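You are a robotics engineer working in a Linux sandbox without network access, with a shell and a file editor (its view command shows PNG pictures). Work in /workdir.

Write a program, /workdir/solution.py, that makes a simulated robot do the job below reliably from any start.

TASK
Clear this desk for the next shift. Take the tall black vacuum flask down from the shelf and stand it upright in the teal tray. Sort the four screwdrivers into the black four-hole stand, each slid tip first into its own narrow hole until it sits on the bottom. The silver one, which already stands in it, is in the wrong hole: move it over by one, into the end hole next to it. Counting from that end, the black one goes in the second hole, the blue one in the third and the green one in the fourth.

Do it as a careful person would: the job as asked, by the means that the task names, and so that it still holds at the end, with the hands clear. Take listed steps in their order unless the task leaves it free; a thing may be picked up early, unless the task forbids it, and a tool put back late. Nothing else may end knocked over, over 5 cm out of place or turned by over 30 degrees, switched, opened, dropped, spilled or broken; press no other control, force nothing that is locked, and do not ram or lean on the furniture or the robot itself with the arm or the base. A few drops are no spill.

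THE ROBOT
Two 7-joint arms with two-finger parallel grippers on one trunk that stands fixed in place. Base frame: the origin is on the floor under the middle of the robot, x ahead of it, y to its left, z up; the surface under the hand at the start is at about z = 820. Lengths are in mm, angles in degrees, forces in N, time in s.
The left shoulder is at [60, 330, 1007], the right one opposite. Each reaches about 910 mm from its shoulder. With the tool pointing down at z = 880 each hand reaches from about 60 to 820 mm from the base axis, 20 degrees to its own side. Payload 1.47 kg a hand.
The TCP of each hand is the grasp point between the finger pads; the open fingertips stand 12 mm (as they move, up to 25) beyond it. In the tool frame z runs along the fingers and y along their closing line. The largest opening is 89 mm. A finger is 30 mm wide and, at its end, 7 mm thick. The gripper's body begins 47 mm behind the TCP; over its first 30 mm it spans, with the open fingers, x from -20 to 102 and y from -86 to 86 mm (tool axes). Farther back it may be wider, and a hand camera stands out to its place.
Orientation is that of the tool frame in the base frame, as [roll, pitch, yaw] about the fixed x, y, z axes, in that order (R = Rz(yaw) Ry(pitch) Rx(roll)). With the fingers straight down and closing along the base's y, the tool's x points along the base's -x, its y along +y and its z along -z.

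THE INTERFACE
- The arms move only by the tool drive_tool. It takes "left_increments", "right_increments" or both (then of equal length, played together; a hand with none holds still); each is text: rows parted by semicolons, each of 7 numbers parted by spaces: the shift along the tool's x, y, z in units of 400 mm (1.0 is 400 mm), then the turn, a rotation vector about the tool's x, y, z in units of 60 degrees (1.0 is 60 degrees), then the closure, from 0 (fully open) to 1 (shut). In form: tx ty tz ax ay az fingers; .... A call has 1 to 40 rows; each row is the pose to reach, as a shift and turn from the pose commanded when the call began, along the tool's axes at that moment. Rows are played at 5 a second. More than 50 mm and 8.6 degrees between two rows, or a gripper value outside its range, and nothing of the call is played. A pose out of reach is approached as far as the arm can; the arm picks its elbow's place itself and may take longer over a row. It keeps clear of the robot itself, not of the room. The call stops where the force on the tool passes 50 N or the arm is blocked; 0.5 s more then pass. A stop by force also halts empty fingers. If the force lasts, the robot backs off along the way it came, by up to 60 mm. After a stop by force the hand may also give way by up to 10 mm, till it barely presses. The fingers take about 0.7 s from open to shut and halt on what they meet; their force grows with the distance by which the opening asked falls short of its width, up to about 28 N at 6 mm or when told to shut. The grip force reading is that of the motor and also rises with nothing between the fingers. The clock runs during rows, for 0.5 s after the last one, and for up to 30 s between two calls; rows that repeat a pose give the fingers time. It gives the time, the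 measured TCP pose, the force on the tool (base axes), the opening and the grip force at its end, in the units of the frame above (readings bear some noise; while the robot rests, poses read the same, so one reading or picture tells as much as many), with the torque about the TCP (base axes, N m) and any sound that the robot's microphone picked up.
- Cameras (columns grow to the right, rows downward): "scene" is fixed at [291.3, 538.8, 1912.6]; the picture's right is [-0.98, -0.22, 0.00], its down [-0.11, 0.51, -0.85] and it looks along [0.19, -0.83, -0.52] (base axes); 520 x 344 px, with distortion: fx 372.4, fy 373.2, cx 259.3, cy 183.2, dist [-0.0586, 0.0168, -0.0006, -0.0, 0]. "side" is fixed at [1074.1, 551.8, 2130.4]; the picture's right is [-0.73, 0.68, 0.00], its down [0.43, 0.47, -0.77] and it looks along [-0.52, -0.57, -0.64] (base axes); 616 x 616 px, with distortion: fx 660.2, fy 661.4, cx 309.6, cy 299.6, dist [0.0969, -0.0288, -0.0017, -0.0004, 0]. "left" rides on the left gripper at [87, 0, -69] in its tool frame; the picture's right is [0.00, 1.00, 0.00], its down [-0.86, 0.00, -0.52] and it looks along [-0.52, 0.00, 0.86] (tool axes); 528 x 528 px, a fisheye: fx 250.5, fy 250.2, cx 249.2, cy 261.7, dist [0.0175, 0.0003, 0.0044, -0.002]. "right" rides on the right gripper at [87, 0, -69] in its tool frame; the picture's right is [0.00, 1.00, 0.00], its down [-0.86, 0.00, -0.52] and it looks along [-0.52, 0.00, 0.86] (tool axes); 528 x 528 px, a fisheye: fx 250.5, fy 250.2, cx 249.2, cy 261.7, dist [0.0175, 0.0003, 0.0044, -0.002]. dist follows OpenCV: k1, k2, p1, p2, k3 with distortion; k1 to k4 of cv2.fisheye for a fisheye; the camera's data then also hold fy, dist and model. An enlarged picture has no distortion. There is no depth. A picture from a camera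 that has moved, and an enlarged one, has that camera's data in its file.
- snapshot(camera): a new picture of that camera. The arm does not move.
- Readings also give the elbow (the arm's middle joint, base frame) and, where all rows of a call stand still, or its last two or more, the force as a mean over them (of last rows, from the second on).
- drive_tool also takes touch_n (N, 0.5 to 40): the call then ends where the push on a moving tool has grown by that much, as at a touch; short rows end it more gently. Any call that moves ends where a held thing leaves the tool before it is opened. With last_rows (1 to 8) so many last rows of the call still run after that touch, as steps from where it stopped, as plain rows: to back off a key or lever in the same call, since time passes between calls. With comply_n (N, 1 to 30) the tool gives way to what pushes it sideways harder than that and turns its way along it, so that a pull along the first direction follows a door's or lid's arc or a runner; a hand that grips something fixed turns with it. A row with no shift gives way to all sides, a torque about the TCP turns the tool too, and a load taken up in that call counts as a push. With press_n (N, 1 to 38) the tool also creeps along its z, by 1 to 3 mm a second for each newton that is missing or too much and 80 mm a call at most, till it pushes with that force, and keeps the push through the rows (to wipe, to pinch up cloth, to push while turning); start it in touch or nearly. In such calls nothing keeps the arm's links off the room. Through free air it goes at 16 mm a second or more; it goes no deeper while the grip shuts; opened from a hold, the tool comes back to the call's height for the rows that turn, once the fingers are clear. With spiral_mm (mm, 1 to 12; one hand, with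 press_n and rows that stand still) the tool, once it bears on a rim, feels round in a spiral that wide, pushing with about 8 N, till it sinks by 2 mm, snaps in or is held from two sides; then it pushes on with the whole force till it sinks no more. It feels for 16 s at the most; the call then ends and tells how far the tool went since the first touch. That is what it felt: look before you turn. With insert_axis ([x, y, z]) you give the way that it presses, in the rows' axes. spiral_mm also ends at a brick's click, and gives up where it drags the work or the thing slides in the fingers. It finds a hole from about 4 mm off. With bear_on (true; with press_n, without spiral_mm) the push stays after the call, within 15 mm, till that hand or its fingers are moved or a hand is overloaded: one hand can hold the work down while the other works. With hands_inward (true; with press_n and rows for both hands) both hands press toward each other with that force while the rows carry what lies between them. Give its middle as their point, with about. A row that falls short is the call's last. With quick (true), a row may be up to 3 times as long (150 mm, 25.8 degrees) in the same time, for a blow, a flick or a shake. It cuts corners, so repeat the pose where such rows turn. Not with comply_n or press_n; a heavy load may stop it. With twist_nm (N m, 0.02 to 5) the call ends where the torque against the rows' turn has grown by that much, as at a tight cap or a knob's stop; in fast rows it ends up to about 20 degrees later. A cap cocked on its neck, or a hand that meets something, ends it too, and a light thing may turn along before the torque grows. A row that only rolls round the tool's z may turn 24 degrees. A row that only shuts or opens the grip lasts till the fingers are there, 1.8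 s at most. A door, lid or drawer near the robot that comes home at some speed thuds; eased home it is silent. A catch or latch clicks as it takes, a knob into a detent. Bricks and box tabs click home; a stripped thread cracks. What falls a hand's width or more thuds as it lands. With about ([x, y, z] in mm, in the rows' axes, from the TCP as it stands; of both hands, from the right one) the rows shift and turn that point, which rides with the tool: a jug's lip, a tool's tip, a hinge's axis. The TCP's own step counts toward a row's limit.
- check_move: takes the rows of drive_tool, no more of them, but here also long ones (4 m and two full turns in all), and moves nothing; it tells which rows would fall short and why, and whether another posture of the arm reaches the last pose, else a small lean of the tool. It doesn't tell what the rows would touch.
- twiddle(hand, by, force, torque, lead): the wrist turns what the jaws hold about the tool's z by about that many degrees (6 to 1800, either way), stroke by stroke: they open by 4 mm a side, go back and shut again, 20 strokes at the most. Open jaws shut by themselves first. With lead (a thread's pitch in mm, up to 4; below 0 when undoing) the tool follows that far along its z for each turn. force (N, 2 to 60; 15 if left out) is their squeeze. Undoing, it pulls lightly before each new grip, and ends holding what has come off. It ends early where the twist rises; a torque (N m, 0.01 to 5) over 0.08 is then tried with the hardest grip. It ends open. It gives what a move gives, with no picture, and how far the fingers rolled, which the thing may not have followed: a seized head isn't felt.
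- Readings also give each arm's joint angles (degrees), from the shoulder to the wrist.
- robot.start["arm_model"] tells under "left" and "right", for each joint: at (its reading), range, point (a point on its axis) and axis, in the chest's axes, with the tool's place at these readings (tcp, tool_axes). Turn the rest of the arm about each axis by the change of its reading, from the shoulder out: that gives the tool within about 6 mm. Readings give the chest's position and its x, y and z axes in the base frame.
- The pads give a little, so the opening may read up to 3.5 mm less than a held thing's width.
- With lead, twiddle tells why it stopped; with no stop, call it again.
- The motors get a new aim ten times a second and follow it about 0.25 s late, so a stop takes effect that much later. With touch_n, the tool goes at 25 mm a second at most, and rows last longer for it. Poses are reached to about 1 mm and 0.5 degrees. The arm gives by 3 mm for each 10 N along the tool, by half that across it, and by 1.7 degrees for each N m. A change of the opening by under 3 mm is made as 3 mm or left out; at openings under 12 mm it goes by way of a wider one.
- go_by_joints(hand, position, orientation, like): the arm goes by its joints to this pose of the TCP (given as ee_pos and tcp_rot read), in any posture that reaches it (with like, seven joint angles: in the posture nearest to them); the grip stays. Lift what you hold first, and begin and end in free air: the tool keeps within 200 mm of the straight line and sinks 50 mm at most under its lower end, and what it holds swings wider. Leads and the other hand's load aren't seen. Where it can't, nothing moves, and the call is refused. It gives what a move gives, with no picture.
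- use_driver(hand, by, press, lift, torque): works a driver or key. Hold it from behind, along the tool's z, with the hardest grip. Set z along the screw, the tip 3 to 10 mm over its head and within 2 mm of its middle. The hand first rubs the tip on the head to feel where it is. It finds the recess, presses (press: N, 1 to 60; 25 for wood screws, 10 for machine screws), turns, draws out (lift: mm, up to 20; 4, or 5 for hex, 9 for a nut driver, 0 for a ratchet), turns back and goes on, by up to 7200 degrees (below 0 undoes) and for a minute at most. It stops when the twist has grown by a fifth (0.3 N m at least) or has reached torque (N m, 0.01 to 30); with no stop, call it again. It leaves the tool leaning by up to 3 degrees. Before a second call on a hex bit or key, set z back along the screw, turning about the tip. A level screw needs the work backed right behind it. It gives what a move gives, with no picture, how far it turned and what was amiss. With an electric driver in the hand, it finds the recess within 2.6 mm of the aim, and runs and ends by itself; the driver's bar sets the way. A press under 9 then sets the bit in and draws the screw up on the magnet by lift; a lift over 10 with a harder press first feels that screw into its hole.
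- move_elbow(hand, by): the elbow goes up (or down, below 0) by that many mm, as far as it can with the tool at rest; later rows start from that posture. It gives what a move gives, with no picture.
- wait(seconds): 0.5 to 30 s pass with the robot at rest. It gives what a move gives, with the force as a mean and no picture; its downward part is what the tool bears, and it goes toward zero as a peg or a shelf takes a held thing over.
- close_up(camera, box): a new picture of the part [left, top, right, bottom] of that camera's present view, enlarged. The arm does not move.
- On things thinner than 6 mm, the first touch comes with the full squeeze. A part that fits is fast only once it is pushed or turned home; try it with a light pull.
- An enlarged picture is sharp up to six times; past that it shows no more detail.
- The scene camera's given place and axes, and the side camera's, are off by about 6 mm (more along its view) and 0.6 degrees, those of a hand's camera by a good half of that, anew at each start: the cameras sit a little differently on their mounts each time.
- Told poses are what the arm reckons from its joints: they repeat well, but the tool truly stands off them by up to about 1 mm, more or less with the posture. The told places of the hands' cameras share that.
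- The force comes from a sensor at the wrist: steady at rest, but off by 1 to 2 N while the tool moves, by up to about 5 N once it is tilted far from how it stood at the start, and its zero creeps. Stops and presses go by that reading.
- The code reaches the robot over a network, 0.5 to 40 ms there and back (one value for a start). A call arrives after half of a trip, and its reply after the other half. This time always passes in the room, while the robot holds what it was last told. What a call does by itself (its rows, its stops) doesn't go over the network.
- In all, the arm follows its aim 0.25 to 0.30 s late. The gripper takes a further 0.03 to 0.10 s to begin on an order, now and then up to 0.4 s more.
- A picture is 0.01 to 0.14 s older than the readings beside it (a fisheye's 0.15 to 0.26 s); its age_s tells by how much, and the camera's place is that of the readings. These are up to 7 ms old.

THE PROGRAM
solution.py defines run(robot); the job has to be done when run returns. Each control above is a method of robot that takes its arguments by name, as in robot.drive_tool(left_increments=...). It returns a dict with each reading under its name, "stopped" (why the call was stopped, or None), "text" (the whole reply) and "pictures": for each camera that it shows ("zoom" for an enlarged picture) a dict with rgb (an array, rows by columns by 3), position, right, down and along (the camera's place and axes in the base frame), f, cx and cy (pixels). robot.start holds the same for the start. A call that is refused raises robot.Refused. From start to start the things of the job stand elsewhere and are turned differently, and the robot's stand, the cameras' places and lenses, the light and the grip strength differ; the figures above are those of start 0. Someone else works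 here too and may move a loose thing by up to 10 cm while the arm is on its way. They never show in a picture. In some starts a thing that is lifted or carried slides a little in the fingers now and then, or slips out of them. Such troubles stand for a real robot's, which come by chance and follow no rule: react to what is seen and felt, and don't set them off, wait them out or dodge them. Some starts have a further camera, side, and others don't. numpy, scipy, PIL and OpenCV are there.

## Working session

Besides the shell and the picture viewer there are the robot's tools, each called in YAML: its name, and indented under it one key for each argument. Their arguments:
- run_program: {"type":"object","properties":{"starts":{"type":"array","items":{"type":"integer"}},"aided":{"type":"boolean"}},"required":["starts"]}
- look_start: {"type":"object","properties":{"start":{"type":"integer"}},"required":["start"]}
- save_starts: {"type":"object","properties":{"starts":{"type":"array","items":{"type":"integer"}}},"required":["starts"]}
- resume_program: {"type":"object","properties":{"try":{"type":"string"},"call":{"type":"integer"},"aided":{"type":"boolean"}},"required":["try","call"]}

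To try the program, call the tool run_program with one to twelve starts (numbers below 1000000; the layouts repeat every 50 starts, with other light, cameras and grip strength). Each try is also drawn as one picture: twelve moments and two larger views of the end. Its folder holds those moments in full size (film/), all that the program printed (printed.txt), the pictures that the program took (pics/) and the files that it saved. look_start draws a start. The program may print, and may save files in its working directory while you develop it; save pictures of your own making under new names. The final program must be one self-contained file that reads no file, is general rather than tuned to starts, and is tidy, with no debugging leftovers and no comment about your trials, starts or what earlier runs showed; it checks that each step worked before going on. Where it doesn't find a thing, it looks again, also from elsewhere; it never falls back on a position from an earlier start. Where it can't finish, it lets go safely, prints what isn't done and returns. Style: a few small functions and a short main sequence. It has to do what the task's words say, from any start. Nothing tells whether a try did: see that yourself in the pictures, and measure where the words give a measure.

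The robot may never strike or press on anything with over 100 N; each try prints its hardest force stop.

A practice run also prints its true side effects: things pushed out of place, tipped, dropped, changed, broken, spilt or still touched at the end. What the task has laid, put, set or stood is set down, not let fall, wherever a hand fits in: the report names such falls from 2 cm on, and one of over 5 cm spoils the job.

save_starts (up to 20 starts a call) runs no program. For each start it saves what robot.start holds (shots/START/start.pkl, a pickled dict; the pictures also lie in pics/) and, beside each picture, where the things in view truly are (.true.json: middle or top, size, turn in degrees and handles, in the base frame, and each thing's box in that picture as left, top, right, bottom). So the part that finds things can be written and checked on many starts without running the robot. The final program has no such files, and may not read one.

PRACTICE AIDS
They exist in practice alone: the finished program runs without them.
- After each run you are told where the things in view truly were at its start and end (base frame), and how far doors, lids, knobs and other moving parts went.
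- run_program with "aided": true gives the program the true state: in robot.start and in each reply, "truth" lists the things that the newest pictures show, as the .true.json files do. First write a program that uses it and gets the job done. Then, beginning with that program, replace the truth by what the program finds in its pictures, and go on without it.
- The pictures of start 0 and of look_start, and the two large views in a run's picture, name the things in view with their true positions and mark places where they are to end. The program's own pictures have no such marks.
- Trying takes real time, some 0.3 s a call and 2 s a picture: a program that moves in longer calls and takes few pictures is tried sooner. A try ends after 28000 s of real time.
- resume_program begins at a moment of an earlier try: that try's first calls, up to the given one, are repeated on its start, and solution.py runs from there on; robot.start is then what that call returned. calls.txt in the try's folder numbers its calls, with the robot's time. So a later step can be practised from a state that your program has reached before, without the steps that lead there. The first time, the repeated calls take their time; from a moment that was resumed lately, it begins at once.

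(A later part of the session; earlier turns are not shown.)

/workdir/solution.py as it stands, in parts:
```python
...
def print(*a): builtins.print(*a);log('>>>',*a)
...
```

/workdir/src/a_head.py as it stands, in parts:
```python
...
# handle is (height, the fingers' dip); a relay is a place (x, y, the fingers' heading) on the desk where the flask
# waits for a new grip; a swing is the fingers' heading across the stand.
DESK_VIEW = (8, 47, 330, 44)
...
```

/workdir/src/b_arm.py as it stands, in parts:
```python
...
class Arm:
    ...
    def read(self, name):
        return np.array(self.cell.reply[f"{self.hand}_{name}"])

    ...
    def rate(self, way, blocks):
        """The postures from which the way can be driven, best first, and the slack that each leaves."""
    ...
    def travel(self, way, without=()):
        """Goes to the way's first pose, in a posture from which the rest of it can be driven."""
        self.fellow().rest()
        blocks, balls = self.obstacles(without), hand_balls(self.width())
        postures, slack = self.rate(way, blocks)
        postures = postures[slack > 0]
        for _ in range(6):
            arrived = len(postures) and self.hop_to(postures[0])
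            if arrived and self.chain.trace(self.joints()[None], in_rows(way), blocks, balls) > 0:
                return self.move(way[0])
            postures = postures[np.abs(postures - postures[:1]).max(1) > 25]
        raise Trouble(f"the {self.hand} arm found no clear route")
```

```bash
cd /workdir && python - <<'E'
p='src/b_arm.py'
s=open(p).read()
old='''        postures, slack = self.rate(way, blocks)
        postures = postures[slack > 0]
        for _ in range(6):
            arrived'''
new='''        postures = []
        for _ in range(6):
            if not len(postures):
                postures, slack = self.rate(way, blocks)
                postures = postures[slack > 0]
            arrived'''
assert old in s
open(p,'w').write(s.replace(old,new))
E
cat src/c_eye.py src/d_find.py
```

```text
# ---------------------------------------------------------------- seeing

Found = namedtuple("Found", "frame score")


class View:
    """A picture with its camera's place, and how strongly each of its pixels shows each tone."""

    def __init__(self, picture, to_desk):
        self.picture = picture
        axes = np.array([picture["right"], picture["down"], picture["along"]]).T
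        self.frame = to_desk @ pose(axes, picture["position"])
        rgb = cv2.GaussianBlur(picture["rgb"].astype(np.float32), (0, 0), 0.6)
        red, green, blue = np.log(rgb + 20).transpose(2, 0, 1)
        cool, bluish = np.clip((green - red - 0.15) / 0.35, 0, 1), blue - green
        grey = rgb.mean(2)
        dark, dark_around = -np.log(np.array([grey, cv2.medianBlur(grey.astype(np.uint8), 21)]) + 20) / 1.5
        self.tones = {
            "dark": dark,
            "black": dark - np.clip((np.ptp([red, green, blue], axis=0) - 0.25) / 0.3, 0, 1),
            "silver": cv2.GaussianBlur(np.minimum(8 * np.abs(dark - dark_around), 1), (0, 0), 0.8),
            "blue": cool * np.clip((bluish - 0.15) / 0.2, 0, 1),
            "teal": cool * np.clip((0.3 - np.abs(bluish)) / 0.15, 0, 1),
            "green": cool * np.clip((-bluish - 0.15) / 0.15, 0, 1),
            "yellow": np.clip((np.minimum(red, green) - blue - 0.4) / 0.4, 0, 1)}
        self.shown = np.ones(rgb.shape[:2], np.float32)
        if picture["model"] == "fisheye":
            rows, columns = np.indices(self.shown.shape)
            self.shown[np.hypot(columns - picture["cx"], rows - picture["cy"]) > 1.05 * picture["f"]] = 0

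    def project(self, points):
        """The pixels (column, row) of points."""
        local = ((points - self.frame[:3, 3]) @ self.frame[:3, :3]).astype(np.float32)
        k, off_axis = self.picture["dist"], np.hypot(local[..., 0], local[..., 1]) + 1e-6
        angle = np.arctan2(off_axis, local[..., 2])
        if self.picture["model"] == "fisheye":
            radius = angle * np.polyval([k[3], k[2], k[1], k[0], 1], np.minimum(angle, 1.3) ** 2)
        else:
            slope = np.tan(np.minimum(angle, 1.4))
            radius = slope * np.polyval([k[4], k[1], k[0], 1], np.minimum(slope, 1) ** 2)
        scale = np.array([self.picture["f"], self.picture["fy"]])
        return local[..., :2] * (radius / off_axis)[..., None] * scale + (self.picture["cx"], self.picture["cy"])

    def sample(self, tone, points):
        """The tone at the points (rows, points, 3), and whether the picture shows them."""
        pixels = self.project(points).astype(np.float32)
        return [cv2.remap(image, pixels, None, cv2.INTER_LINEAR) for image in (self.tones[tone], self.shown)]

    def ignoring(self, boxes):
        """The same view, less what lies behind the boxes (frame, low corner, high corner)."""
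        view = copy.copy(self)
        view.shown = self.shown.copy()
        for frame, low, high in boxes:
            pixels = self.project(apply(frame, grid(*np.linspace(low, high, 5).T)))
            cv2.fillConvexPoly(view.shown, cv2.convexHull(pixels.round().astype(np.int32)), 0)
        return view

    def contrast(self, tone, outline, frames, reach, core=0.0):
        """For each frame of a thing, how much more of the tone there is just inside its outline than outside.

        A thin rod has to stand out on both sides. A part next to a core, a cylinder about the z axis, may have
        one side in shadow, and counts as undecided where it lies before or behind that core.
        """
        point, first, second, radius = outline[:, :3], outline[:, 3:6], outline[:, 6:9], outline[:, 9:]
        eye = np.einsum("nji,nj->ni", frames[:, :3, :3], self.frame[:3, 3] - frames[:, :3, 3])
        distance = np.linalg.norm(point - eye[:, None], axis=2, keepdims=True)
        ray = (point - eye[:, None]) / distance
        on_first, on_second = (ray * first).sum(2, keepdims=True), (ray * second).sum(2, keepdims=True)
        out = unit(np.where(radius > 0, np.cross(first, ray), first * (abs(on_second) + 1e-6) + second * abs(on_first)))
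        reach = np.maximum(reach, distance / self.picture["f"])
        inside = point + out * np.where(radius > 0, np.maximum(radius - reach, 0), -reach)
        (inner, inner_shown), (outer, outer_shown) = (
            self.sample(tone, points @ frames[:, :3, :3].transpose(0, 2, 1) + frames[:, None, :3, 3])
            for points in (inside, point + out * (radius + reach)))
        beside_core = np.abs(np.cross(ray, inside)[..., 2]) >= core * np.hypot(ray[..., 0], ray[..., 1])
        gain = np.where(beside_core, np.tanh(4 * (inner - outer)) * (inner_shown * outer_shown > 0.99), 0.27)
        other_side = gain[:, np.arange(len(outline)) ^ 1]
        if core:
            gain = (gain + np.maximum(gain, other_side)) / 2
        else:
            gain = np.where((0 < radius[:, 0]) & (radius[:, 0] <= DRIVER_R), np.minimum(gain, other_side), gain)
        facing = (on_first * on_second <= 0)[..., 0]
        return (gain * facing).sum(1) / (facing.sum(1) + 1e-6)


# An outline is made of pairs of rows (point, first, second, radius). They stand for the two sides of a rod (its
# direction and radius), for an edge (the normals of its faces) or for a flat mark's border (its outward direction).

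def rod(start, end, radii, count):
    points, radii = np.linspace(start, end, count), np.linspace(*np.broadcast_to(radii, 2), count)
    direction = unit(points[-1] - points[0])
    return np.array([[*p, *side * direction, 0, 0, 0, r] for p, r in zip(points, radii) for side in (-1, 1)])


def edge(start, end, first, second=(0, 0, 0), count=8):
    return np.array([[*point, *first, *second, 0] for point in np.linspace(start, end, count)])


def rim(height, radius, face, count=24):
    """The edge of a disc on the z axis that faces up (1) or down (-1)."""
    spokes = [turn("z", angle)[:, 0] for angle in np.arange(count) * 360 / count]
    return np.array([[*radius * spoke + height * UP, *spoke, *face * UP, 0] for spoke in spokes])


def border(middle, size, face=0, count=8):
    """The level rectangle around a flat mark (face 0), a box's top (1) or its bottom (-1)."""
    sides, half = [], np.array([*size, 0]) / 2
    for out in ((1, 0, 0), (0, 1, 0), (-1, 0, 0), (0, -1, 0)):
        along = 0.8 * half * np.cross(UP, out)
        sides.append(edge(middle + half * out - along, middle + half * out + along, out, face * UP, count))
    return np.vstack(sides)


def box(size, height):
    uprights = [edge((x * size[0] / 2, y * size[1] / 2, 5), (x * size[0] / 2, y * size[1] / 2, height - 5),
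                     (x, 0, 0), (0, y, 0), int(height // 15)) for x, y in grid((-1, 1), (-1, 1))]
    return np.vstack([border(0 * UP, size, -1), border(height * UP, size, 1), *uprights])


def nudges(changes, pivot=(0, 0, 0)):
    """The frames that shift by (x, y, z) and turn about the pivot by a rotation vector, given as rows of six."""
    frames = np.tile(np.eye(4), (len(changes), 1, 1))
    frames[:, :3, :3] = Rotation.from_rotvec(changes[:, 3:], degrees=True).as_matrix()
    frames[:, :3, 3] = changes[:, :3] + pivot - frames[:, :3, :3] @ pivot
    return frames


def places(xs, ys, z, yaws):
    """The frames of something that stands level at height z, at all of these places."""
    return nudges(grid(xs, ys, [z], [0], [0], yaws))


def match(views, looks, frames, reach):
    """How well a thing's looks (weight, tone, outline[, core]) fit the views in each of the frames, up to 1."""
    return np.concatenate([sum(weight * view.contrast(tone, outline, frames[first:first + 500], reach, *core)
                               for view in views for weight, tone, outline, *core in looks)
                           for first in range(0, len(frames), 500)]) / len(views)


def fit(views, looks, guesses, spread, reaches, pivot=(0, 0, 0), rivals=1):
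    """The frame in which the looks fit best: the best few guesses, refined at ever shorter reaches."""
    guesses, fits = np.reshape(guesses, (-1, 4, 4)), []
    guesses = guesses[np.argsort(-match(views, looks, guesses, reaches[0]))]
    while len(guesses) and len(fits) < rivals:
        frame = guesses[0]
        guesses = guesses[np.linalg.norm((guesses - frame)[:, :3] @ [*pivot, 1], axis=1) > 20]
        for reach in reaches:
            change = climb(lambda tries: match(views, looks, frame @ nudges(tries, pivot), reach),
                           np.zeros(6), np.multiply(spread, reach / reaches[0]), 7, 80)
            frame = frame @ nudges(change[None], pivot)[0]
        fits.append(Found(frame, match(views, looks, frame[None], 2.5 * reaches[-1])[0]))
    return best_of(fits)


def best_of(fits):
    return max(fits, key=lambda found: found.score)


# ---------------------------------------------------------------- finding things
# The flask's frame is at its foot with x towards the handle; a screwdriver's is at its tip with z towards
# the cap; the stand's has y towards its first hole.

FINGERTIPS = np.vstack([part for side in (-1, 1) for part in (
    edge((14.5, 48 * side, 10.3), (14.5, 52 * side, 10.3), (1, 0, 0), UP, 4),
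    edge((11, 45.6 * side, 11), (-11, 45.6 * side, 11), (0, -side, 0), UP),
    edge((-16, 45.6 * side, 8), (-16, 45.6 * side, -10), (0, -side, 0), (-1, 0, 0)),
    edge((14.5, 52.6 * side, 9), (14.5, 52.6 * side, 0), (0, side, 0), (1, 0, 0), 6))])
MAT = border(MAT_MIDDLE, MAT_SIZE, count=20)
STATION = np.vstack([edge(STATION_MIDDLE + out - 0.8 * along, STATION_MIDDLE + out + 0.8 * along, unit(out), count=4)
                     for half in [np.diag([0, STATION_SIZE[1], STATION_SIZE[0]])[1:] / 2]
                     for out, along in (*itertools.permutations(half), *itertools.permutations(-half))])
TRAY = box(TRAY_SIZE, TRAY_RIM - MAT_Z)
FLASK_BODY = np.vstack([rod((0, 0, 25), (0, 0, 165), (48.5, 49.5), 10), rod((0, 0, 178), (0, 0, 194), FLASK_R, 3),
                        rim(FLASK_H, 40, 1), rim(2, 46, -1)])
FLASK_HANDLE = np.vstack([rod((BAR_AT, 0, 80), (BAR_AT, 0, 150), BAR_R, 8), rod((56, 0, 170), (70, 0, 168), BAR_R, 3),
                          rod((58, 0, 50), (72, 0, 56), BAR_R, 3)])
FLASK_LOOKS = [(0.5, "dark", FLASK_BODY), (0.5, "dark", FLASK_HANDLE, FLASK_R + 3)]
FLASK_BALLS = grid([0], [0], [FLASK_R + 10, FLASK_H / 2], [FLASK_R])
HOLES = np.array([(0, (1.5 - hole) * HOLE_PITCH, HOLE_FLOOR - DESK_Z) for hole in range(4)])
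STAND = box(STAND_SIZE, STAND_TOP - DESK_Z)
MOUTHS = np.vstack([border(hole + (STAND_TOP - HOLE_FLOOR) * UP, (17, 17), count=3) for hole in HOLES])
HANDLE = np.vstack([rod((0, 0, 52), (0, 0, 68), DRIVER_R, 3), rod((0, 0, 103), (0, 0, 109), DRIVER_R, 2)])
LABEL = rod((0, 0, 76), (0, 0, 96), DRIVER_R, 3)
CAP = np.vstack([rod((0, 0, 114), (0, 0, 121), DRIVER_R, 2), rim(DRIVER_LEN, 6, 1, 8)])
POINT = np.vstack([rod((0, 0, 41), (0, 0, 45), (3, 5), 2), rod((0, 0, 10), (0, 0, 34), 1.3, 3), rim(40, 2, -1, 4)])
MIDDLE = 82 * UP
LYING = backed(pose(turn("y", 90), DRIVER_R * UP), MIDDLE[2])
SHELF_PLACES = places(range(140, 225, 4), range(-620, -130, 4), SHELF_Z, [0])
DESK_PLACES = places(range(6, 240, 8), range(-560, 0, 8), DESK_Z, range(0, 180, 12))


def upright(stand, hole, swing=0):
    """The frame of a screwdriver that stands in that hole of the stand."""
    return stand @ pose(turn("z", swing), HOLES[hole])


def gripper_boxes(tool, opening):
    """Boxes around what the hand's camera sees of its own gripper."""
    half, tip = opening / 2, fingertip(opening)
    boxes = [(tool, (-20, -90, -66), (40, 90, -47))]
    for side in (-1, 1):
        boxes += [(tool, (-17, side * (half - 0.5), -30), (17, side * (half + 13), tip + 1)),
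                  (tool, (-19, side * (half + 1), -60), (19, side * (half + 30), tip - 36)),
                  (tool, (-19, side * (half + 1), -70), (19, side * (half + 56), tip - 62))]
    return boxes


def find_fingertips(view, tool):
    """The tool's frame, as its own camera sees it with the fingers wide open."""
    guesses = tool @ nudges(grid(*[np.arange(-10, 11, 2)] * 3, [0], [0], [0]))
    return fit([view], [(1, "dark", FINGERTIPS)], guesses, (1.5, 1.5, 1.5, 0, 0, 0), (1.5, 0.7, 0.3))


def find_desk(views):
    """The desk's frame, anywhere before the robot: by the blue mat, the tray on it and the yellow station above."""
    tray = border(MAT_MIDDLE - (40, 150, 0), TRAY_SIZE)
    guesses = places(range(200, 1150, 50), range(-950, 1000, 50), 0, range(-100, 101, 10)) @ flat(-170, -120, 0)
    return fit(views, [(0.4, "blue", MAT[::2]), (0.35, "teal", tray), (0.25, "yellow", STATION)],
               guesses, (30, 30, 0, 0, 0, 6), (50, 20, 8), (170, 120, 0))


def find_mat(views):
    """The desk's frame more exactly, from the mat's borders."""
    return fit(views, [(1, "blue", MAT)], np.eye(4), (20, 20, 0, 0, 0, 3), (25, 10, 4, 1.5), (170, 120, 0))


def find_tray(view):
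    guesses = places(range(40, 300, 20), range(-100, 300, 20), MAT_Z, range(-90, 90, 15))
    return fit([view], [(1, "teal", TRAY)], guesses, (10, 10, 0, 0, 0, 6), (12, 5, 1.5))


def find_stand(view, last):
    """The stand, the same way round as when it was last seen."""
    yaw = 0 if last is None else yaw_of(last)
    anywhere = places(range(20, 240, 10), range(-330, 120, 10), DESK_Z, yaw + np.arange(-84, 90, 12))
    looks = [(0.5, "dark", STAND), (0.5, "dark", MOUTHS)]
    return best_of(fit([view], looks, guesses, (5, 5, 0, 0, 0, 4), (6, 3, 0.8), rivals=3)
                   for guesses in (anywhere, last) if guesses is not None)


def find_flask(views, guesses, sizes=3):
    """The flask standing upright at one of the guessed places; its handle may point anywhere."""
    likely = guesses[np.argsort(-match(views, FLASK_LOOKS[:1], guesses, sizes))[:25]]
    frame = fit(views, FLASK_LOOKS, likely[:, None] @ places([0], [0], 0, range(0, 360, 3)),
                (2, 2, 0, 0, 0, 3), (3, 1.5, 0.8)).frame
    return Found(frame, match(views, [(1, "dark", FLASK_BODY)], frame[None], 3)[0])


def find_lying(view, name, things):
    """The screwdriver of that colour, lying off the stand and the other ones; in doubt, the same way round as before."""
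    view = view.ignoring((things[other], *np.add(BOUNDS[other], [[-2], [2]]))
                         for other in ("stand", *DRIVER_ORDER) if other in things and other != name)
    dark_parts = CAP if name == "silver" else np.vstack([HANDLE, CAP])
    looks = [(0.4, name, HANDLE), (0.15, "silver", LABEL), (0.45, "dark", dark_parts)]
    rough = fit([view], looks, DESK_PLACES @ LYING, (0, 4, 5, 6, 0, 0), (5, 2), MIDDLE, rivals=8).frame
    ends = [fit([view], looks + [(0.2, "dark", POINT)], rough @ flip, (0, 1, 4, 2, 0, 0), (2, 0.7), MIDDLE)
            for flip in nudges(grid([0], [0], [0], [0, 180], [0], [0]), MIDDLE)]
    last = things.get(name, np.eye(4))[:3, 2]
    return best_of(Found(frame, score * (colour_of(view, frame, 52) == name) + 0.2 * min(frame[:3, 2] @ last, 0))
                   for frame, score in ends)


def find_standing(view, stand, hole):
    """The screwdriver that sits on the bottom of that hole, where it has play to lean."""
    leans = nudges(grid([0], [0], [0], range(-10, 11, 2), range(-10, 11, 2), [0]), 50 * UP)
    return fit([view], [(1, "dark", CAP)], upright(stand, hole) @ leans, (0, 0, 0.5, 0.7, 0.7, 0), (3, 1), 50 * UP)


def colour_of(view, driver, lowest=80):
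    """Which screwdriver that is; the black one's handle is darker than its grey cap, the silver one's lighter."""
    axis = apply(driver, grid([0], [0], np.arange(lowest, 122, 2)))[None]
    blue, green, dark = (view.sample(tone, axis)[0][0] for tone in ("blue", "green", "dark"))
    if (blue + green)[-3:].min() > 0.5:
        return None
    if max(blue.mean(), green.mean()) > 0.2:
        return "blue" if blue.mean() > green.mean() else "green"
    return "black" if np.quantile(dark[:-5], 0.75) > dark[-3:].mean() else "silver"
```

```bash
cd /workdir && python - <<'E'
p='src/d_find.py'
s=open(p).read()
s=s.replace('"""The screwdriver of that colour, lying off the stand and the other ones; in doubt, the same way round as before."""','"""The screwdriver of that colour, lying off the stand and the others; in doubt, the same way round as before."""')
open(p,'w').write(s)
p='src/a_head.py'
s=open(p).read()
s=s.replace("# waits for a new grip; a swing is the fingers' heading across the stand.","# waits for a new grip; a swing is the fingers' heading across the stand; a hole is felt for at offsets from its aim.")
open(p,'w').write(s)
E
./mk.sh && awk 'length>120{print FILENAME": "FNR}' solution.py; python -m pyflakes solution.py 2>&1 | head; python - <<'E'
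import re,ast
s=open('/workdir/solution.py').read()
t=ast.parse(s)
names=set()
for n in ast.walk(t):
    if isinstance(n,(ast.FunctionDef,ast.ClassDef)): names.add(n.name)
for n in t.body:
    if isinstance(n,ast.Assign):
        for x in ast.walk(n.targets[0]):
            if isinstance(x,ast.Name): names.add(x.id)
for n in sorted(names):
    if len(re.findall(r'\b'+n+r'\b',s))<2: print('unused',n)
E
time python fake.py 42 45 3 2>&1 | tail -20
```

```text
1194 solution.py
python3.13: No module named pyflakes
42 (-610, -245, -45) [207, -280, 93] n=253 cpu=44 llllllllllllllllll L:flask L:silver L:black L:blue L:green DONE
45 (-660, -495, 0) [182, -197, -87] n=174 cpu=25 llllllllllllllllll L:flask L:silver L:black L:blue L:green DONE
3 (-510, -145, 45) [208, -242, 89] n=215 cpu=66 rrrrrrrrrrrrrrrrrrrrrr R:roll R:flask R:silver R:black R:blue R:green DONE
real	2m15.772s
user	2m15.038s
sys	0m0.562s
```

```bash
cd /workdir && cp solution.py final_v7.py && cp -r src src_v7
```

```text
(no output)
```

run_program:
  starts: [3042,3045,3046,3011,3003,3005,3008,3000,3017,3031,3023,3026]

```text
start 3042: the program ran to its end; ended at 611 s after 378 calls; force stops 0; side effects: none; picture: runs/037_start3042/film.png
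truly, at the start (base frame, mm): vacuum flask middle [585.0, 569.0, 1416.0], turned 138.0 degrees; job tray middle [276.0, 771.0, 836.0], turned -45.0 degrees; screwdriver middle [400.0, 622.0, 890.0], turned -45.0 degrees; desk stand hole one top [378.0, 640.0, 828.0], turned -45.0 degrees; screwdriver middle [444.0, 473.0, 826.0], turned -45.0 degrees; desk stand hole two top [400.0, 619.0, 828.0], turned -45.0 degrees; screwdriver middle [480.0, 437.0, 826.0], turned -45.0 degrees; desk stand hole three top [421.0, 598.0, 828.0], turned -45.0 degrees; screwdriver middle [515.0, 402.0, 826.0], turned -45.0 degrees; desk stand hole four top [442.0, 576.0, 828.0], turned -45.0 degrees; hot air wand cord middle [304.0, 743.0, 1198.0]; soldering iron cord middle [246.0, 828.0, 1330.0]; shelf power supply power switch middle [339.0, 659.0, 1335.0], turned to 12.0 degrees (shut -12.0, open 12.0); wide rework station iron heat dial middle [292.0, 784.0, 1374.0], turned to 0.0 degrees (shut 0.0, open 240.0); wide rework station air flow dial middle [242.0, 834.0, 1374.0], turned to 120.0 degrees (shut 0.0, open 240.0); shelf power supply voltage dial middle [344.0, 645.0, 1374.0], turned to 120.0 degrees (shut 0.0, open 240.0)
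truly, at the end (base frame, mm): vacuum flask middle [248.0, 782.0, 934.0], turned 156.0 degrees; job tray middle [276.0, 771.0, 836.0], turned -45.0 degrees; screwdriver middle [378.0, 643.0, 890.0], turned -45.0 degrees; desk stand hole one top [378.0, 640.0, 828.0], turned -45.0 degrees; screwdriver middle [397.0, 618.0, 890.0], turned -140.0 degrees; desk stand hole two top [399.0, 619.0, 828.0], turned -45.0 degrees; screwdriver middle [422.0, 596.0, 890.0], turned -124.0 degrees; desk stand hole three top [420.0, 597.0, 828.0], turned -45.0 degrees; screwdriver middle [444.0, 576.0, 890.0], turned 161.0 degrees; desk stand hole four top [442.0, 576.0, 828.0], turned -45.0 degrees; screwdriver stand middle [410.0, 608.0, 857.0], turned -45.0 degrees; hot air wand cord middle [304.0, 743.0, 1198.0]; shelf power supply power switch middle [339.0, 659.0, 1335.0], turned to 12.0 degrees (shut -12.0, open 12.0); shelf power supply voltage dial middle [344.0, 645.0, 1374.0], turned to 120.0 degrees (shut 0.0, open 240.0)
truly, parts that move: shelf power supply power switch turns from -12 (shut) to 12 (open) degrees: 12 at the start, 12 to 12 on the way, 12 at the end; wide rework station iron heat dial turns from 0 (shut) to 240 (open) degrees: 0 at the start, 0 to 0 on the way, 0 at the end; wide rework station air flow dial turns from 0 (shut) to 240 (open) degrees: 120 at the start, 120 to 120 on the way, 120 at the end; shelf power supply voltage dial turns from 0 (shut) to 240 (open) degrees: 120 at the start, 120 to 120 on the way, 120 at the end; light bar wall switch turns from -12 (shut) to 12 (open) degrees: 12 at the start, 12 to 12 on the way, 12 at the end; stereo microscope focus knob turns from 0 (shut) to 240 (open) degrees: 0 at the start, 0 to 0 on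 the way, 0 at the end; stereo microscope ring light switch turns from -12 (shut) to 12 (open) degrees: -12 at the start, -12 to -12 on the way, -12 at the end; wide rework station air heat dial turns from 0 (shut) to 240 (open) degrees: 120 at the start, 120 to 120 on the way, 120 at the end
Done: the flask stands in the tray and the screwdrivers are sorted.

start 3045: the simulator could not run this start; take another

start 3046: the program ran to its end; ended at 301 s after 197 calls; force stops 0; side effects: none; picture: runs/037_start3046/film.png
truly, at the start (base frame, mm): vacuum flask middle [712.0, -87.0, 1416.0], turned -63.0 degrees; job tray middle [640.0, 250.0, 836.0], turned -90.0 degrees; screwdriver middle [622.0, 57.0, 890.0], turned -90.0 degrees; desk stand hole one top [620.0, 85.0, 828.0], turned -90.0 degrees; screwdriver middle [548.0, -80.0, 826.0], turned -90.0 degrees; desk stand hole two top [620.0, 55.0, 828.0], turned -90.0 degrees; screwdriver middle [548.0, -130.0, 826.0], turned -90.0 degrees; desk stand hole three top [620.0, 25.0, 828.0], turned -90.0 degrees; screwdriver middle [548.0, -180.0, 826.0], turned -90.0 degrees; desk stand hole four top [620.0, -5.0, 828.0], turned -90.0 degrees; hot air wand cord middle [640.0, 210.0, 1198.0]; soldering iron cord middle [659.0, 311.0, 1330.0]; shelf power supply power switch middle [606.0, 126.0, 1335.0], turned to 12.0 degrees (shut -12.0, open 12.0); wide rework station air flow dial middle [661.0, 318.0, 1374.0], turned to 120.0 degrees (shut 0.0, open 240.0); wide rework station air heat dial middle [661.0, 388.0, 1374.0], turned to 120.0 degrees (shut 0.0, open 240.0); shelf power supply voltage dial middle [600.0, 113.0, 1374.0], turned to 120.0 degrees (shut 0.0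, open 240.0)
truly, at the end (base frame, mm): vacuum flask middle [639.0, 230.0, 934.0], turned -69.0 degrees; job tray middle [640.0, 250.0, 836.0], turned -90.0 degrees; screwdriver middle [618.0, 87.0, 890.0], turned -91.0 degrees; desk stand hole one top [620.0, 85.0, 828.0], turned -90.0 degrees; screwdriver middle [622.0, 57.0, 890.0], turned 175.0 degrees; desk stand hole two top [620.0, 55.0, 828.0], turned -90.0 degrees; screwdriver middle [622.0, 23.0, 890.0], turned 174.0 degrees; desk stand hole three top [620.0, 25.0, 828.0], turned -90.0 degrees; screwdriver middle [618.0, -3.0, 890.0], turned 115.0 degrees; desk stand hole four top [620.0, -5.0, 828.0], turned -90.0 degrees; screwdriver stand middle [620.0, 40.0, 857.0], turned -90.0 degrees; hot air wand cord middle [641.0, 210.0, 1198.0]; soldering iron cord middle [659.0, 311.0, 1330.0]; shelf power supply power switch middle [606.0, 126.0, 1335.0], turned to 12.0 degrees (shut -12.0, open 12.0); wide rework station air flow dial middle [661.0, 318.0, 1374.0], turned to 120.0 degrees (shut 0.0, open 240.0); wide rework station air heat dial middle [661.0, 388.0, 1374.0], turned to 120.0 degrees (shut 0.0, open 240.0)
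truly, parts that move: shelf power supply power switch turns from -12 (shut) to 12 (open) degrees: 12 at the start, 12 to 12 on the way, 12 at the end; wide rework station air flow dial turns from 0 (shut) to 240 (open) degrees: 120 at the start, 120 to 120 on the way, 120 at the end; wide rework station air heat dial turns from 0 (shut) to 240 (open) degrees: 120 at the start, 120 to 120 on the way, 120 at the end; shelf power supply voltage dial turns from 0 (shut) to 240 (open) degrees: 120 at the start, 120 to 120 on the way, 120 at the end; shelf power supply output button slides from 0 (shut) to 3 (open) mm: -0 at the start, -0 to -0 on the way, -0 at the end; wide rework station hot air switch turns from -12 (shut) to 12 (open) degrees: -12 at the start, -12 to -12 on the way, -12 at the end; wide rework station iron heat dial turns from 0 (shut) to 240 (open) degrees: 0 at the start, 0 to 0 on the way, 0 at the end; stereo microscope ring light switch turns from -12 (shut) to 12 (open) degrees: -12 at the start, -12 to -12 on the way, -12 at the end
Done: the flask stands in the tray and the screwdrivers are sorted.

start 3011: the simulator could not run this start; take another

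start 3003: the program ran to its end; ended at 426 s after 264 calls; force stops 0; side effects: none; picture: runs/037_start3003/film.png
truly, at the start (base frame, mm): vacuum flask middle [456.0, -560.0, 1416.0], turned 44.0 degrees; job tray middle [629.0, -276.0, 836.0], turned -135.0 degrees; screwdriver middle [480.0, -400.0, 890.0], turned -135.0 degrees; desk stand hole one top [499.0, -378.0, 828.0], turned -135.0 degrees; screwdriver middle [331.0, -444.0, 826.0], turned -135.0 degrees; desk stand hole two top [477.0, -400.0, 828.0], turned -135.0 degrees; screwdriver middle [296.0, -480.0, 826.0], turned -135.0 degrees; desk stand hole three top [456.0, -421.0, 828.0], turned -135.0 degrees; screwdriver middle [260.0, -515.0, 826.0], turned -135.0 degrees; desk stand hole four top [435.0, -442.0, 828.0], turned -135.0 degrees; light bar wall switch middle [257.0, -809.0, 1067.0], turned to 12.0 degrees (shut -12.0, open 12.0); shelf power supply output button middle [470.0, -388.0, 1378.0], slid to -0.0 (shut 0.0, open 3.0)
truly, at the end (base frame, mm): vacuum flask middle [631.0, -246.0, 934.0], turned 62.0 degrees; job tray middle [629.0, -276.0, 836.0], turned -135.0 degrees; screwdriver middle [501.0, -380.0, 890.0], turned -137.0 degrees; desk stand hole one top [498.0, -379.0, 828.0], turned -135.0 degrees; screwdriver middle [475.0, -401.0, 890.0], turned 130.0 degrees; desk stand hole two top [477.0, -400.0, 828.0], turned -135.0 degrees; screwdriver middle [454.0, -422.0, 890.0], turned 172.0 degrees; desk stand hole three top [456.0, -421.0, 828.0], turned -135.0 degrees; screwdriver middle [434.0, -444.0, 890.0], turned 94.0 degrees; desk stand hole four top [435.0, -442.0, 828.0], turned -135.0 degrees; screwdriver stand middle [467.0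, -411.0, 857.0], turned -135.0 degrees; hot air wand cord middle [601.0, -304.0, 1198.0]; shelf power supply power switch middle [517.0, -339.0, 1335.0], turned to 12.0 degrees (shut -12.0, open 12.0); shelf power supply output button middle [470.0, -388.0, 1378.0], slid to -0.0 (shut 0.0, open 3.0); shelf power supply voltage dial middle [504.0, -344.0, 1374.0], turned to 120.0 degrees (shut 0.0, open 240.0)
truly, parts that move: light bar wall switch turns from -12 (shut) to 12 (open) degrees: 12 at the start, 12 to 12 on the way, 12 at the end; shelf power supply output button slides from 0 (shut) to 3 (open) mm: -0 at the start, -0 to -0 on the way, -0 at the end; shelf power supply power switch turns from -12 (shut) to 12 (open) degrees: 12 at the start, 12 to 12 on the way, 12 at the end; shelf power supply voltage dial turns from 0 (shut) to 240 (open) degrees: 120 at the start, 120 to 120 on the way, 120 at the end; wide rework station iron heat dial turns from 0 (shut) to 240 (open) degrees: 0 at the start, 0 to 0 on the way, 0 at the end; stereo microscope focus knob turns from 0 (shut) to 240 (open) degrees: 0 at the start, 0 to 0 on the way, 0 at the end; stereo microscope ring light switch turns from -12 (shut) to 12 (open) degrees: -12 at the start, -12 to -12 on the way, -12 at the end; wide rework station iron switch turns from -12 (shut) to 12 (open) degrees: -12 at the start, -12 to -12 on the way, -12 at the end
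Done: the flask stands in the tray and the screwdrivers are sorted.

start 3005: the program ran to its end; ended at 384 s after 247 calls; force stops 0; side effects: none; picture: runs/037_start3005/film.png
truly, at the start (base frame, mm): vacuum flask middle [453.0, -618.0, 1416.0], turned -135.0 degrees; job tray middle [629.0, -346.0, 836.0], turned -135.0 degrees; screwdriver middle [480.0, -471.0, 890.0], turned -135.0 degrees; desk stand hole one top [499.0, -449.0, 828.0], turned -135.0 degrees; screwdriver middle [331.0, -515.0, 826.0], turned -135.0 degrees; desk stand hole two top [477.0, -470.0, 828.0], turned -135.0 degrees; screwdriver middle [296.0, -550.0, 826.0], turned -135.0 degrees; desk stand hole three top [456.0, -491.0, 828.0], turned -135.0 degrees; screwdriver middle [260.0, -586.0, 826.0], turned -135.0 degrees; desk stand hole four top [435.0, -513.0, 828.0], turned -135.0 degrees; light bar wall switch middle [257.0, -879.0, 1067.0], turned to 12.0 degrees (shut -12.0, open 12.0); shelf power supply output button middle [470.0, -459.0, 1378.0], slid to -0.0 (shut 0.0, open 3.0); lithium cell middle [88.0, -930.0, 852.0], turned -135.0 degrees
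truly, at the end (base frame, mm): vacuum flask middle [615.0, -357.0, 934.0], turned -113.0 degrees; job tray middle [629.0, -346.0, 836.0], turned -135.0 degrees; screwdriver middle [501.0, -449.0, 890.0], turned -137.0 degrees; desk stand hole one top [499.0, -449.0, 828.0], turned -135.0 degrees; screwdriver middle [477.0, -473.0, 890.0], turned 130.0 degrees; desk stand hole two top [477.0, -470.0, 828.0], turned -135.0 degrees; screwdriver middle [457.0, -489.0, 890.0], turned 131.0 degrees; desk stand hole three top [456.0, -491.0, 828.0], turned -135.0 degrees; screwdriver middle [435.0, -514.0, 890.0], turned 102.0 degrees; desk stand hole four top [435.0, -513.0, 828.0], turned -135.0 degrees; screwdriver stand middle [467.0, -481.0, 857.0], turned -135.0 degrees; hot air wand cord middle [601.0, -375.0, 1198.0]; shelf power supply power switch middle [517.0, -410.0, 1335.0], turned to 12.0 degrees (shut -12.0, open 12.0); shelf power supply output button middle [470.0, -459.0, 1378.0], slid to -0.0 (shut 0.0, open 3.0); shelf power supply voltage dial middle [504.0, -415.0, 1374.0], turned to 120.0 degrees (shut 0.0, open 240.0)
truly, parts that move: light bar wall switch turns from -12 (shut) to 12 (open) degrees: 12 at the start, 12 to 12 on the way, 12 at the end; shelf power supply output button slides from 0 (shut) to 3 (open) mm: -0 at the start, -0 to -0 on the way, -0 at the end; shelf power supply voltage dial turns from 0 (shut) to 240 (open) degrees: 120 at the start, 120 to 120 on the way, 120 at the end; shelf power supply power switch turns from -12 (shut) to 12 (open) degrees: 12 at the start, 12 to 12 on the way, 12 at the end; wide rework station iron heat dial turns from 0 (shut) to 240 (open) degrees: 0 at the start, 0 to 0 on the way, 0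 at the end; wide rework station iron switch turns from -12 (shut) to 12 (open) degrees: -12 at the start, -12 to -12 on the way, -12 at the end; wide rework station air flow dial turns from 0 (shut) to 240 (open) degrees: 120 at the start, 120 to 120 on the way, 120 at the end; stereo microscope focus knob turns from 0 (shut) to 240 (open) degrees: 0 at the start, 0 to 0 on the way, 0 at the end
Done: the flask stands in the tray and the screwdrivers are sorted.

start 3008: the program ran to its end; ended at 322 s after 211 calls; force stops 0; side effects: none; picture: runs/037_start3008/film.png
truly, at the start (base frame, mm): vacuum flask middle [463.0, -611.0, 1416.0], turned -135.0 degrees; job tray middle [665.0, -311.0, 836.0], turned -135.0 degrees; screwdriver middle [516.0, -435.0, 890.0], turned -135.0 degrees; desk stand hole one top [534.0, -414.0, 828.0], turned -135.0 degrees; screwdriver middle [366.0, -480.0, 826.0], turned -135.0 degrees; desk stand hole two top [513.0, -435.0, 828.0], turned -135.0 degrees; screwdriver middle [331.0, -515.0, 826.0], turned -135.0 degrees; desk stand hole three top [491.0, -456.0, 828.0], turned -135.0 degrees; screwdriver middle [296.0, -550.0, 826.0], turned -135.0 degrees; desk stand hole four top [470.0, -477.0, 828.0], turned -135.0 degrees; light bar wall switch middle [292.0, -844.0, 1067.0], turned to 12.0 degrees (shut -12.0, open 12.0); solder reel middle [120.0, -1082.0, 1353.0], turned -135.0 degrees; solder reel middle [120.0, -1082.0, 1379.0], turned -95.0 degrees; lithium cell middle [124.0, -894.0, 852.0], turned -135.0 degrees
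truly, at the end (base frame, mm): vacuum flask middle [651.0, -325.0, 934.0], turned -115.0 degrees; job tray middle [665.0, -311.0, 836.0], turned -135.0 degrees; screwdriver middle [537.0, -414.0, 890.0], turned -137.0 degrees; desk stand hole one top [534.0, -414.0, 828.0], turned -135.0 degrees; screwdriver middle [513.0, -437.0, 890.0], turned 161.0 degrees; desk stand hole two top [513.0, -435.0, 828.0], turned -135.0 degrees; screwdriver middle [489.0, -456.0, 890.0], turned 130.0 degrees; desk stand hole three top [492.0, -456.0, 828.0], turned -135.0 degrees; screwdriver middle [471.0, -479.0, 890.0], turned 70.0 degrees; desk stand hole four top [470.0, -477.0, 828.0], turned -135.0 degrees; screwdriver stand middle [502.0, -445.0, 857.0], turned -135.0 degrees; hot air wand cord middle [637.0, -340.0, 1198.0]; shelf power supply power switch middle [553.0, -374.0, 1335.0], turned to 12.0 degrees (shut -12.0, open 12.0); shelf power supply voltage dial middle [539.0, -379.0, 1374.0], turned to 120.0 degrees (shut 0.0, open 240.0)
truly, parts that move: light bar wall switch turns from -12 (shut) to 12 (open) degrees: 12 at the start, 12 to 12 on the way, 12 at the end; shelf power supply power switch turns from -12 (shut) to 12 (open) degrees: 12 at the start, 12 to 12 on the way, 12 at the end; shelf power supply voltage dial turns from 0 (shut) to 240 (open) degrees: 120 at the start, 120 to 120 on the way, 120 at the end; wide rework station iron heat dial turns from 0 (shut) to 240 (open) degrees: 0 at the start, 0 to 0 on the way, 0 at the end; wide rework station iron switch turns from -12 (shut) to 12 (open) degrees: -12 at the start, -12 to -12 on the way, -12 at the end; shelf power supply output button slides from 0 (shut) to 3 (open) mm: -0 at the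 start, -0 to -0 on the way, -0 at the end; stereo microscope ring light switch turns from -12 (shut) to 12 (open) degrees: -12 at the start, -12 to -12 on the way, -12 at the end
Done: the flask stands in the tray and the screwdrivers are sorted.

start 3000: the simulator could not run this start; take another

start 3017: the program ran to its end; ended at 304 s after 193 calls; force stops 0; side effects: none; picture: runs/037_start3017/film.png
truly, at the start (base frame, mm): vacuum flask middle [530.0, -689.0, 1416.0], turned 65.0 degrees; job tray middle [771.0, -346.0, 836.0], turned -135.0 degrees; screwdriver middle [622.0, -471.0, 890.0], turned -135.0 degrees; desk stand hole one top [640.0, -449.0, 828.0], turned -135.0 degrees; screwdriver middle [473.0, -515.0, 826.0], turned -135.0 degrees; desk stand hole two top [619.0, -470.0, 828.0], turned -135.0 degrees; screwdriver middle [437.0, -550.0, 826.0], turned -135.0 degrees; desk stand hole three top [598.0, -491.0, 828.0], turned -135.0 degrees; screwdriver middle [402.0, -586.0, 826.0], turned -135.0 degrees; desk stand hole four top [576.0, -513.0, 828.0], turned -135.0 degrees; solder reel middle [226.0, -1117.0, 1353.0], turned -135.0 degrees; ceramic fuse middle [64.0, -771.0, 824.0], turned -115.0 degrees; solder reel middle [226.0, -1117.0, 1379.0], turned -95.0 degrees; lithium cell middle [230.0, -930.0, 852.0], turned -135.0 degrees; contact plate middle [106.0, -884.0, 832.0], turned -135.0 degrees
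truly, at the end (base frame, mm): vacuum flask middle [774.0, -313.0, 934.0], turned 64.0 degrees; job tray middle [771.0, -347.0, 836.0], turned -135.0 degrees; screwdriver middle [641.0, -448.0, 890.0], turned -137.0 degrees; desk stand hole one top [640.0, -449.0, 828.0], turned -135.0 degrees; screwdriver middle [616.0, -470.0, 890.0], turned 163.0 degrees; desk stand hole two top [619.0, -470.0, 828.0], turned -135.0 degrees; screwdriver middle [597.0, -494.0, 890.0], turned 130.0 degrees; desk stand hole three top [598.0, -491.0, 828.0], turned -135.0 degrees; screwdriver middle [577.0, -510.0, 890.0], turned 69.0 degrees; desk stand hole four top [576.0, -513.0, 828.0], turned -135.0 degrees; screwdriver stand middle [608.0, -481.0, 857.0], turned -135.0 degrees; hot air wand cord middle [743.0, -375.0, 1198.0]; shelf power supply power switch middle [659.0, -410.0, 1335.0], turned to 12.0 degrees (shut -12.0, open 12.0); shelf power supply voltage dial middle [645.0, -415.0, 1374.0], turned to 120.0 degrees (shut 0.0, open 240.0)
truly, parts that move: shelf power supply power switch turns from -12 (shut) to 12 (open) degrees: 12 at the start, 12 to 12 on the way, 12 at the end; shelf power supply voltage dial turns from 0 (shut) to 240 (open) degrees: 120 at the start, 120 to 120 on the way, 120 at the end; wide rework station iron heat dial turns from 0 (shut) to 240 (open) degrees: 0 at the start, 0 to 0 on the way, 0 at the end; shelf power supply output button slides from 0 (shut) to 3 (open) mm: -0 at the start, -0 to -0 on the way, -0 at the end; stereo microscope focus knob turns from 0 (shut) to 240 (open) degrees: 0 at the start, 0 to 0 on the way, 0 at the end; stereo microscope ring light switch turns from -12 (shut) to 12 (open) degrees: -12 at the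 start, -12 to -12 on the way, -12 at the end; wide rework station iron switch turns from -12 (shut) to 12 (open) degrees: -12 at the start, -12 to -12 on the way, -12 at the end
Done: the flask stands in the tray and the screwdrivers are sorted.

start 3031: the program ran to its end; ended at 419 s after 287 calls; force stops 0; side effects: none; picture: runs/037_start3031/film.png
truly, at the start (base frame, mm): vacuum flask middle [401.0, -609.0, 1416.0], turned 8.0 degrees; job tray middle [629.0, -276.0, 836.0], turned -135.0 degrees; screwdriver middle [480.0, -400.0, 890.0], turned -135.0 degrees; desk stand hole one top [499.0, -378.0, 828.0], turned -135.0 degrees; screwdriver middle [331.0, -444.0, 826.0], turned -135.0 degrees; desk stand hole two top [477.0, -400.0, 828.0], turned -135.0 degrees; screwdriver middle [296.0, -480.0, 826.0], turned -135.0 degrees; desk stand hole three top [456.0, -421.0, 828.0], turned -135.0 degrees; screwdriver middle [260.0, -515.0, 826.0], turned -135.0 degrees; desk stand hole four top [435.0, -442.0, 828.0], turned -135.0 degrees; light bar wall switch middle [257.0, -809.0, 1067.0], turned to 12.0 degrees (shut -12.0, open 12.0); shelf power supply output button middle [470.0, -388.0, 1378.0], slid to -0.0 (shut 0.0, open 3.0)
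truly, at the end (base frame, mm): vacuum flask middle [638.0, -246.0, 934.0], turned 67.0 degrees; job tray middle [629.0, -276.0, 836.0], turned -135.0 degrees; screwdriver middle [501.0, -379.0, 890.0], turned -139.0 degrees; desk stand hole one top [499.0, -378.0, 828.0], turned -135.0 degrees; screwdriver middle [480.0, -399.0, 890.0], turned 130.0 degrees; desk stand hole two top [477.0, -400.0, 828.0], turned -135.0 degrees; screwdriver middle [456.0, -423.0, 890.0], turned 130.0 degrees; desk stand hole three top [456.0, -421.0, 828.0], turned -135.0 degrees; screwdriver middle [435.0, -444.0, 890.0], turned 60.0 degrees; desk stand hole four top [435.0, -442.0, 828.0], turned -135.0 degrees; screwdriver stand middle [467.0, -410.0, 857.0], turned -135.0 degrees; hot air wand cord middle [601.0, -304.0, 1198.0]; shelf power supply power switch middle [517.0, -339.0, 1335.0], turned to 12.0 degrees (shut -12.0, open 12.0); shelf power supply output button middle [470.0, -388.0, 1378.0], slid to -0.0 (shut 0.0, open 3.0); shelf power supply voltage dial middle [504.0, -344.0, 1374.0], turned to 120.0 degrees (shut 0.0, open 240.0)
truly, parts that move: light bar wall switch turns from -12 (shut) to 12 (open) degrees: 12 at the start, 12 to 12 on the way, 12 at the end; shelf power supply output button slides from 0 (shut) to 3 (open) mm: -0 at the start, -0 to -0 on the way, -0 at the end; shelf power supply power switch turns from -12 (shut) to 12 (open) degrees: 12 at the start, 12 to 12 on the way, 12 at the end; shelf power supply voltage dial turns from 0 (shut) to 240 (open) degrees: 120 at the start, 120 to 120 on the way, 120 at the end; wide rework station iron heat dial turns from 0 (shut) to 240 (open) degrees: 0 at the start, 0 to 0 on the way, 0 at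 the end; stereo microscope focus knob turns from 0 (shut) to 240 (open) degrees: 0 at the start, 0 to 0 on the way, 0 at the end; stereo microscope ring light switch turns from -12 (shut) to 12 (open) degrees: -12 at the start, -12 to -12 on the way, -12 at the end; wide rework station iron switch turns from -12 (shut) to 12 (open) degrees: -12 at the start, -12 to -12 on the way, -12 at the end
Done: the flask stands in the tray and the screwdrivers are sorted.

start 3023: the program ran to its end; ended at 480 s after 340 calls; force stops 0; side effects: none; picture: runs/037_start3023/film.png
truly, at the start (base frame, mm): vacuum flask middle [791.0, -117.0, 1416.0], turned 91.0 degrees; job tray middle [740.0, 350.0, 836.0], turned -90.0 degrees; screwdriver middle [722.0, 157.0, 890.0], turned -90.0 degrees; desk stand hole one top [720.0, 185.0, 828.0], turned -90.0 degrees; screwdriver middle [648.0, 20.0, 826.0], turned -90.0 degrees; desk stand hole two top [720.0, 155.0, 828.0], turned -90.0 degrees; screwdriver middle [648.0, -30.0, 826.0], turned -90.0 degrees; desk stand hole three top [720.0, 125.0, 828.0], turned -90.0 degrees; screwdriver middle [648.0, -80.0, 826.0], turned -90.0 degrees; desk stand hole four top [720.0, 95.0, 828.0], turned -90.0 degrees; shelf power supply power switch middle [706.0, 226.0, 1335.0], turned to 12.0 degrees (shut -12.0, open 12.0); hot air wand cord middle [740.0, 310.0, 1198.0]; shelf power supply voltage dial middle [700.0, 213.0, 1374.0], turned to 120.0 degrees (shut 0.0, open 240.0); shelf power supply output button middle [707.0, 158.0, 1378.0], slid to -0.0 (shut 0.0, open 3.0)
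truly, at the end (base frame, mm): vacuum flask middle [722.0, 377.0, 934.0], turned 108.0 degrees; job tray middle [740.0, 350.0, 836.0], turned -90.0 degrees; screwdriver middle [722.0, 187.0, 890.0], turned -92.0 degrees; desk stand hole one top [720.0, 185.0, 828.0], turned -90.0 degrees; screwdriver middle [718.0, 157.0, 890.0], turned 175.0 degrees; desk stand hole two top [720.0, 155.0, 828.0], turned -90.0 degrees; screwdriver middle [718.0, 127.0, 890.0], turned 176.0 degrees; desk stand hole three top [720.0, 125.0, 828.0], turned -90.0 degrees; screwdriver middle [722.0, 97.0, 890.0], turned 114.0 degrees; desk stand hole four top [720.0, 95.0, 828.0], turned -90.0 degrees; screwdriver stand middle [720.0, 140.0, 857.0], turned -90.0 degrees; hot air wand cord middle [741.0, 310.0, 1198.0]; shelf power supply power switch middle [706.0, 226.0, 1335.0], turned to 12.0 degrees (shut -12.0, open 12.0); shelf power supply voltage dial middle [700.0, 213.0, 1374.0], turned to 120.0 degrees (shut 0.0, open 240.0); shelf power supply output button middle [707.0, 158.0, 1378.0], slid to -0.0 (shut 0.0, open 3.0)
truly, parts that move: shelf power supply power switch turns from -12 (shut) to 12 (open) degrees: 12 at the start, 12 to 12 on the way, 12 at the end; shelf power supply voltage dial turns from 0 (shut) to 240 (open) degrees: 120 at the start, 120 to 120 on the way, 120 at the end; shelf power supply output button slides from 0 (shut) to 3 (open) mm: -0 at the start, -0 to -0 on the way, -0 at the end; light bar wall switch turns from -12 (shut) to 12 (open) degrees: 12 at the start, 12 to 12 on the way, 12 at the end; stereo microscope focus knob turns from 0 (shut) to 240 (open) degrees: 0 at the start, 0 to 0 on the way, 0 at the end; stereo microscope ring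 light switch turns from -12 (shut) to 12 (open) degrees: -12 at the start, -12 to -12 on the way, -12 at the end
Done: the flask stands in the tray and the screwdrivers are sorted.

start 3026: the simulator could not run this start; take another
```

```bash
cd /workdir && cat ends.py && python ends.py 037; cat runs/037_*/printed.txt; cut -c1-110 runs/037_start3042/calls.txt | awk '{print}' | grep -v go_by_joints | head -150
```

```text
import glob,sys,cv2,numpy as np
ims=[]
for d in sorted(glob.glob(f'runs/{sys.argv[1]}_*')):
    p=sorted(glob.glob(d+'/pics/*right.png'))[-1];im=cv2.imread(p)
    im=(255*(im/255.)**.7).astype(np.uint8)[20:270,60:340];im=cv2.resize(im,None,fx=1.4,fy=1.4,interpolation=cv2.INTER_CUBIC)
    cv2.putText(im,d.split('start')[1],(5,25),0,.8,(0,255,255),2);ims.append(im)
while len(ims)%4: ims.append(0*ims[0])
cv2.imwrite('v/m.png',np.vstack([np.hstack(ims[i:i+4]) for i in range(0,len(ims),4)]))
Done: the flask stands in the tray and the screwdrivers are sorted.
Done: the flask stands in the tray and the screwdrivers are sorted.
Done: the flask stands in the tray and the screwdrivers are sorted.
Done: the flask stands in the tray and the screwdrivers are sorted.
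Done: the flask stands in the tray and the screwdrivers are sorted.
Done: the flask stands in the tray and the screwdrivers are sorted.
Done: the flask stands in the tray and the screwdrivers are sorted.
Done: the flask stands in the tray and the screwdrivers are sorted.
5 10.1 s drive_tool
6 10.1 s snapshot
7 12.1 s drive_tool
18 23.7 s drive_tool
19 23.7 s snapshot
69 99.2 s drive_tool
70 99.2 s snapshot
74 103.3 s drive_tool
75 103.3 s snapshot
92 123.1 s drive_tool
93 123.1 s snapshot
99 152.7 s drive_tool
100 152.7 s snapshot
101 154.6 s drive_tool
102 156.2 s drive_tool
103 157.6 s drive_tool
104 160.1 s drive_tool
105 161.6 s drive_tool
106 163.4 s drive_tool
119 176.9 s drive_tool
120 177.0 s snapshot
134 197.0 s drive_tool
135 197.0 s snapshot
147 211.1 s drive_tool
148 211.2 s snapshot
152 215.5 s drive_tool
153 215.5 s snapshot
165 238.7 s drive_tool
166 238.7 s snapshot
167 241.4 s drive_tool
168 243.0 s drive_tool
169 245.0 s drive_tool
170 253.2 s drive_tool
171 257.5 s drive_tool
172 259.1 s drive_tool
173 261.8 s drive_tool
198 323.1 s drive_tool
199 323.1 s snapshot
200 327.9 s drive_tool
216 347.6 s drive_tool
217 347.6 s snapshot
218 350.1 s drive_tool
219 352.2 s drive_tool
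220 353.9 s drive_tool
221 356.3 s drive_tool
222 358.2 s drive_tool
223 358.2 s snapshot
224 361.2 s drive_tool
225 365.9 s drive_tool
226 367.4 s drive_tool
227 369.8 s drive_tool
241 387.5 s drive_tool
242 387.6 s snapshot
243 394.8 s drive_tool
253 405.8 s drive_tool
254 405.8 s snapshot
255 408.2 s drive_tool
256 410.3 s drive_tool
257 411.8 s drive_tool
258 417.6 s drive_tool
259 422.8 s drive_tool
260 422.8 s snapshot
261 426.6 s drive_tool
262 430.5 s drive_tool
263 432.2 s drive_tool
264 433.1 s drive_tool
265 437.0 s drive_tool
266 438.7 s drive_tool
267 439.7 s drive_tool
268 443.5 s drive_tool
269 445.2 s drive_tool
270 446.1 s drive_tool
271 450.9 s drive_tool
272 452.6 s drive_tool
273 454.9 s drive_tool
289 477.8 s drive_tool
290 477.8 s snapshot
291 483.0 s drive_tool
310 505.3 s drive_tool
311 505.3 s snapshot
312 507.6 s drive_tool
313 509.7 s drive_tool
314 511.2 s drive_tool
315 513.6 s drive_tool
316 517.3 s drive_tool
317 517.3 s snapshot
318 520.4 s drive_tool
319 525.1 s drive_tool
320 526.7 s drive_tool
321 529.0 s drive_tool
336 546.7 s drive_tool
337 546.7 s snapshot
338 552.5 s drive_tool
348 563.5 s drive_tool
349 563.5 s snapshot
350 565.8 s drive_tool
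351 567.9 s drive_tool
352 569.6 s drive_tool
353 575.4 s drive_tool
354 580.6 s drive_tool
355 580.6 s snapshot
356 583.7 s drive_tool
357 588.4 s drive_tool
358 590.0 s drive_tool
359 592.3 s drive_tool
375 611.4 s drive_tool
376 611.4 s snapshot
```

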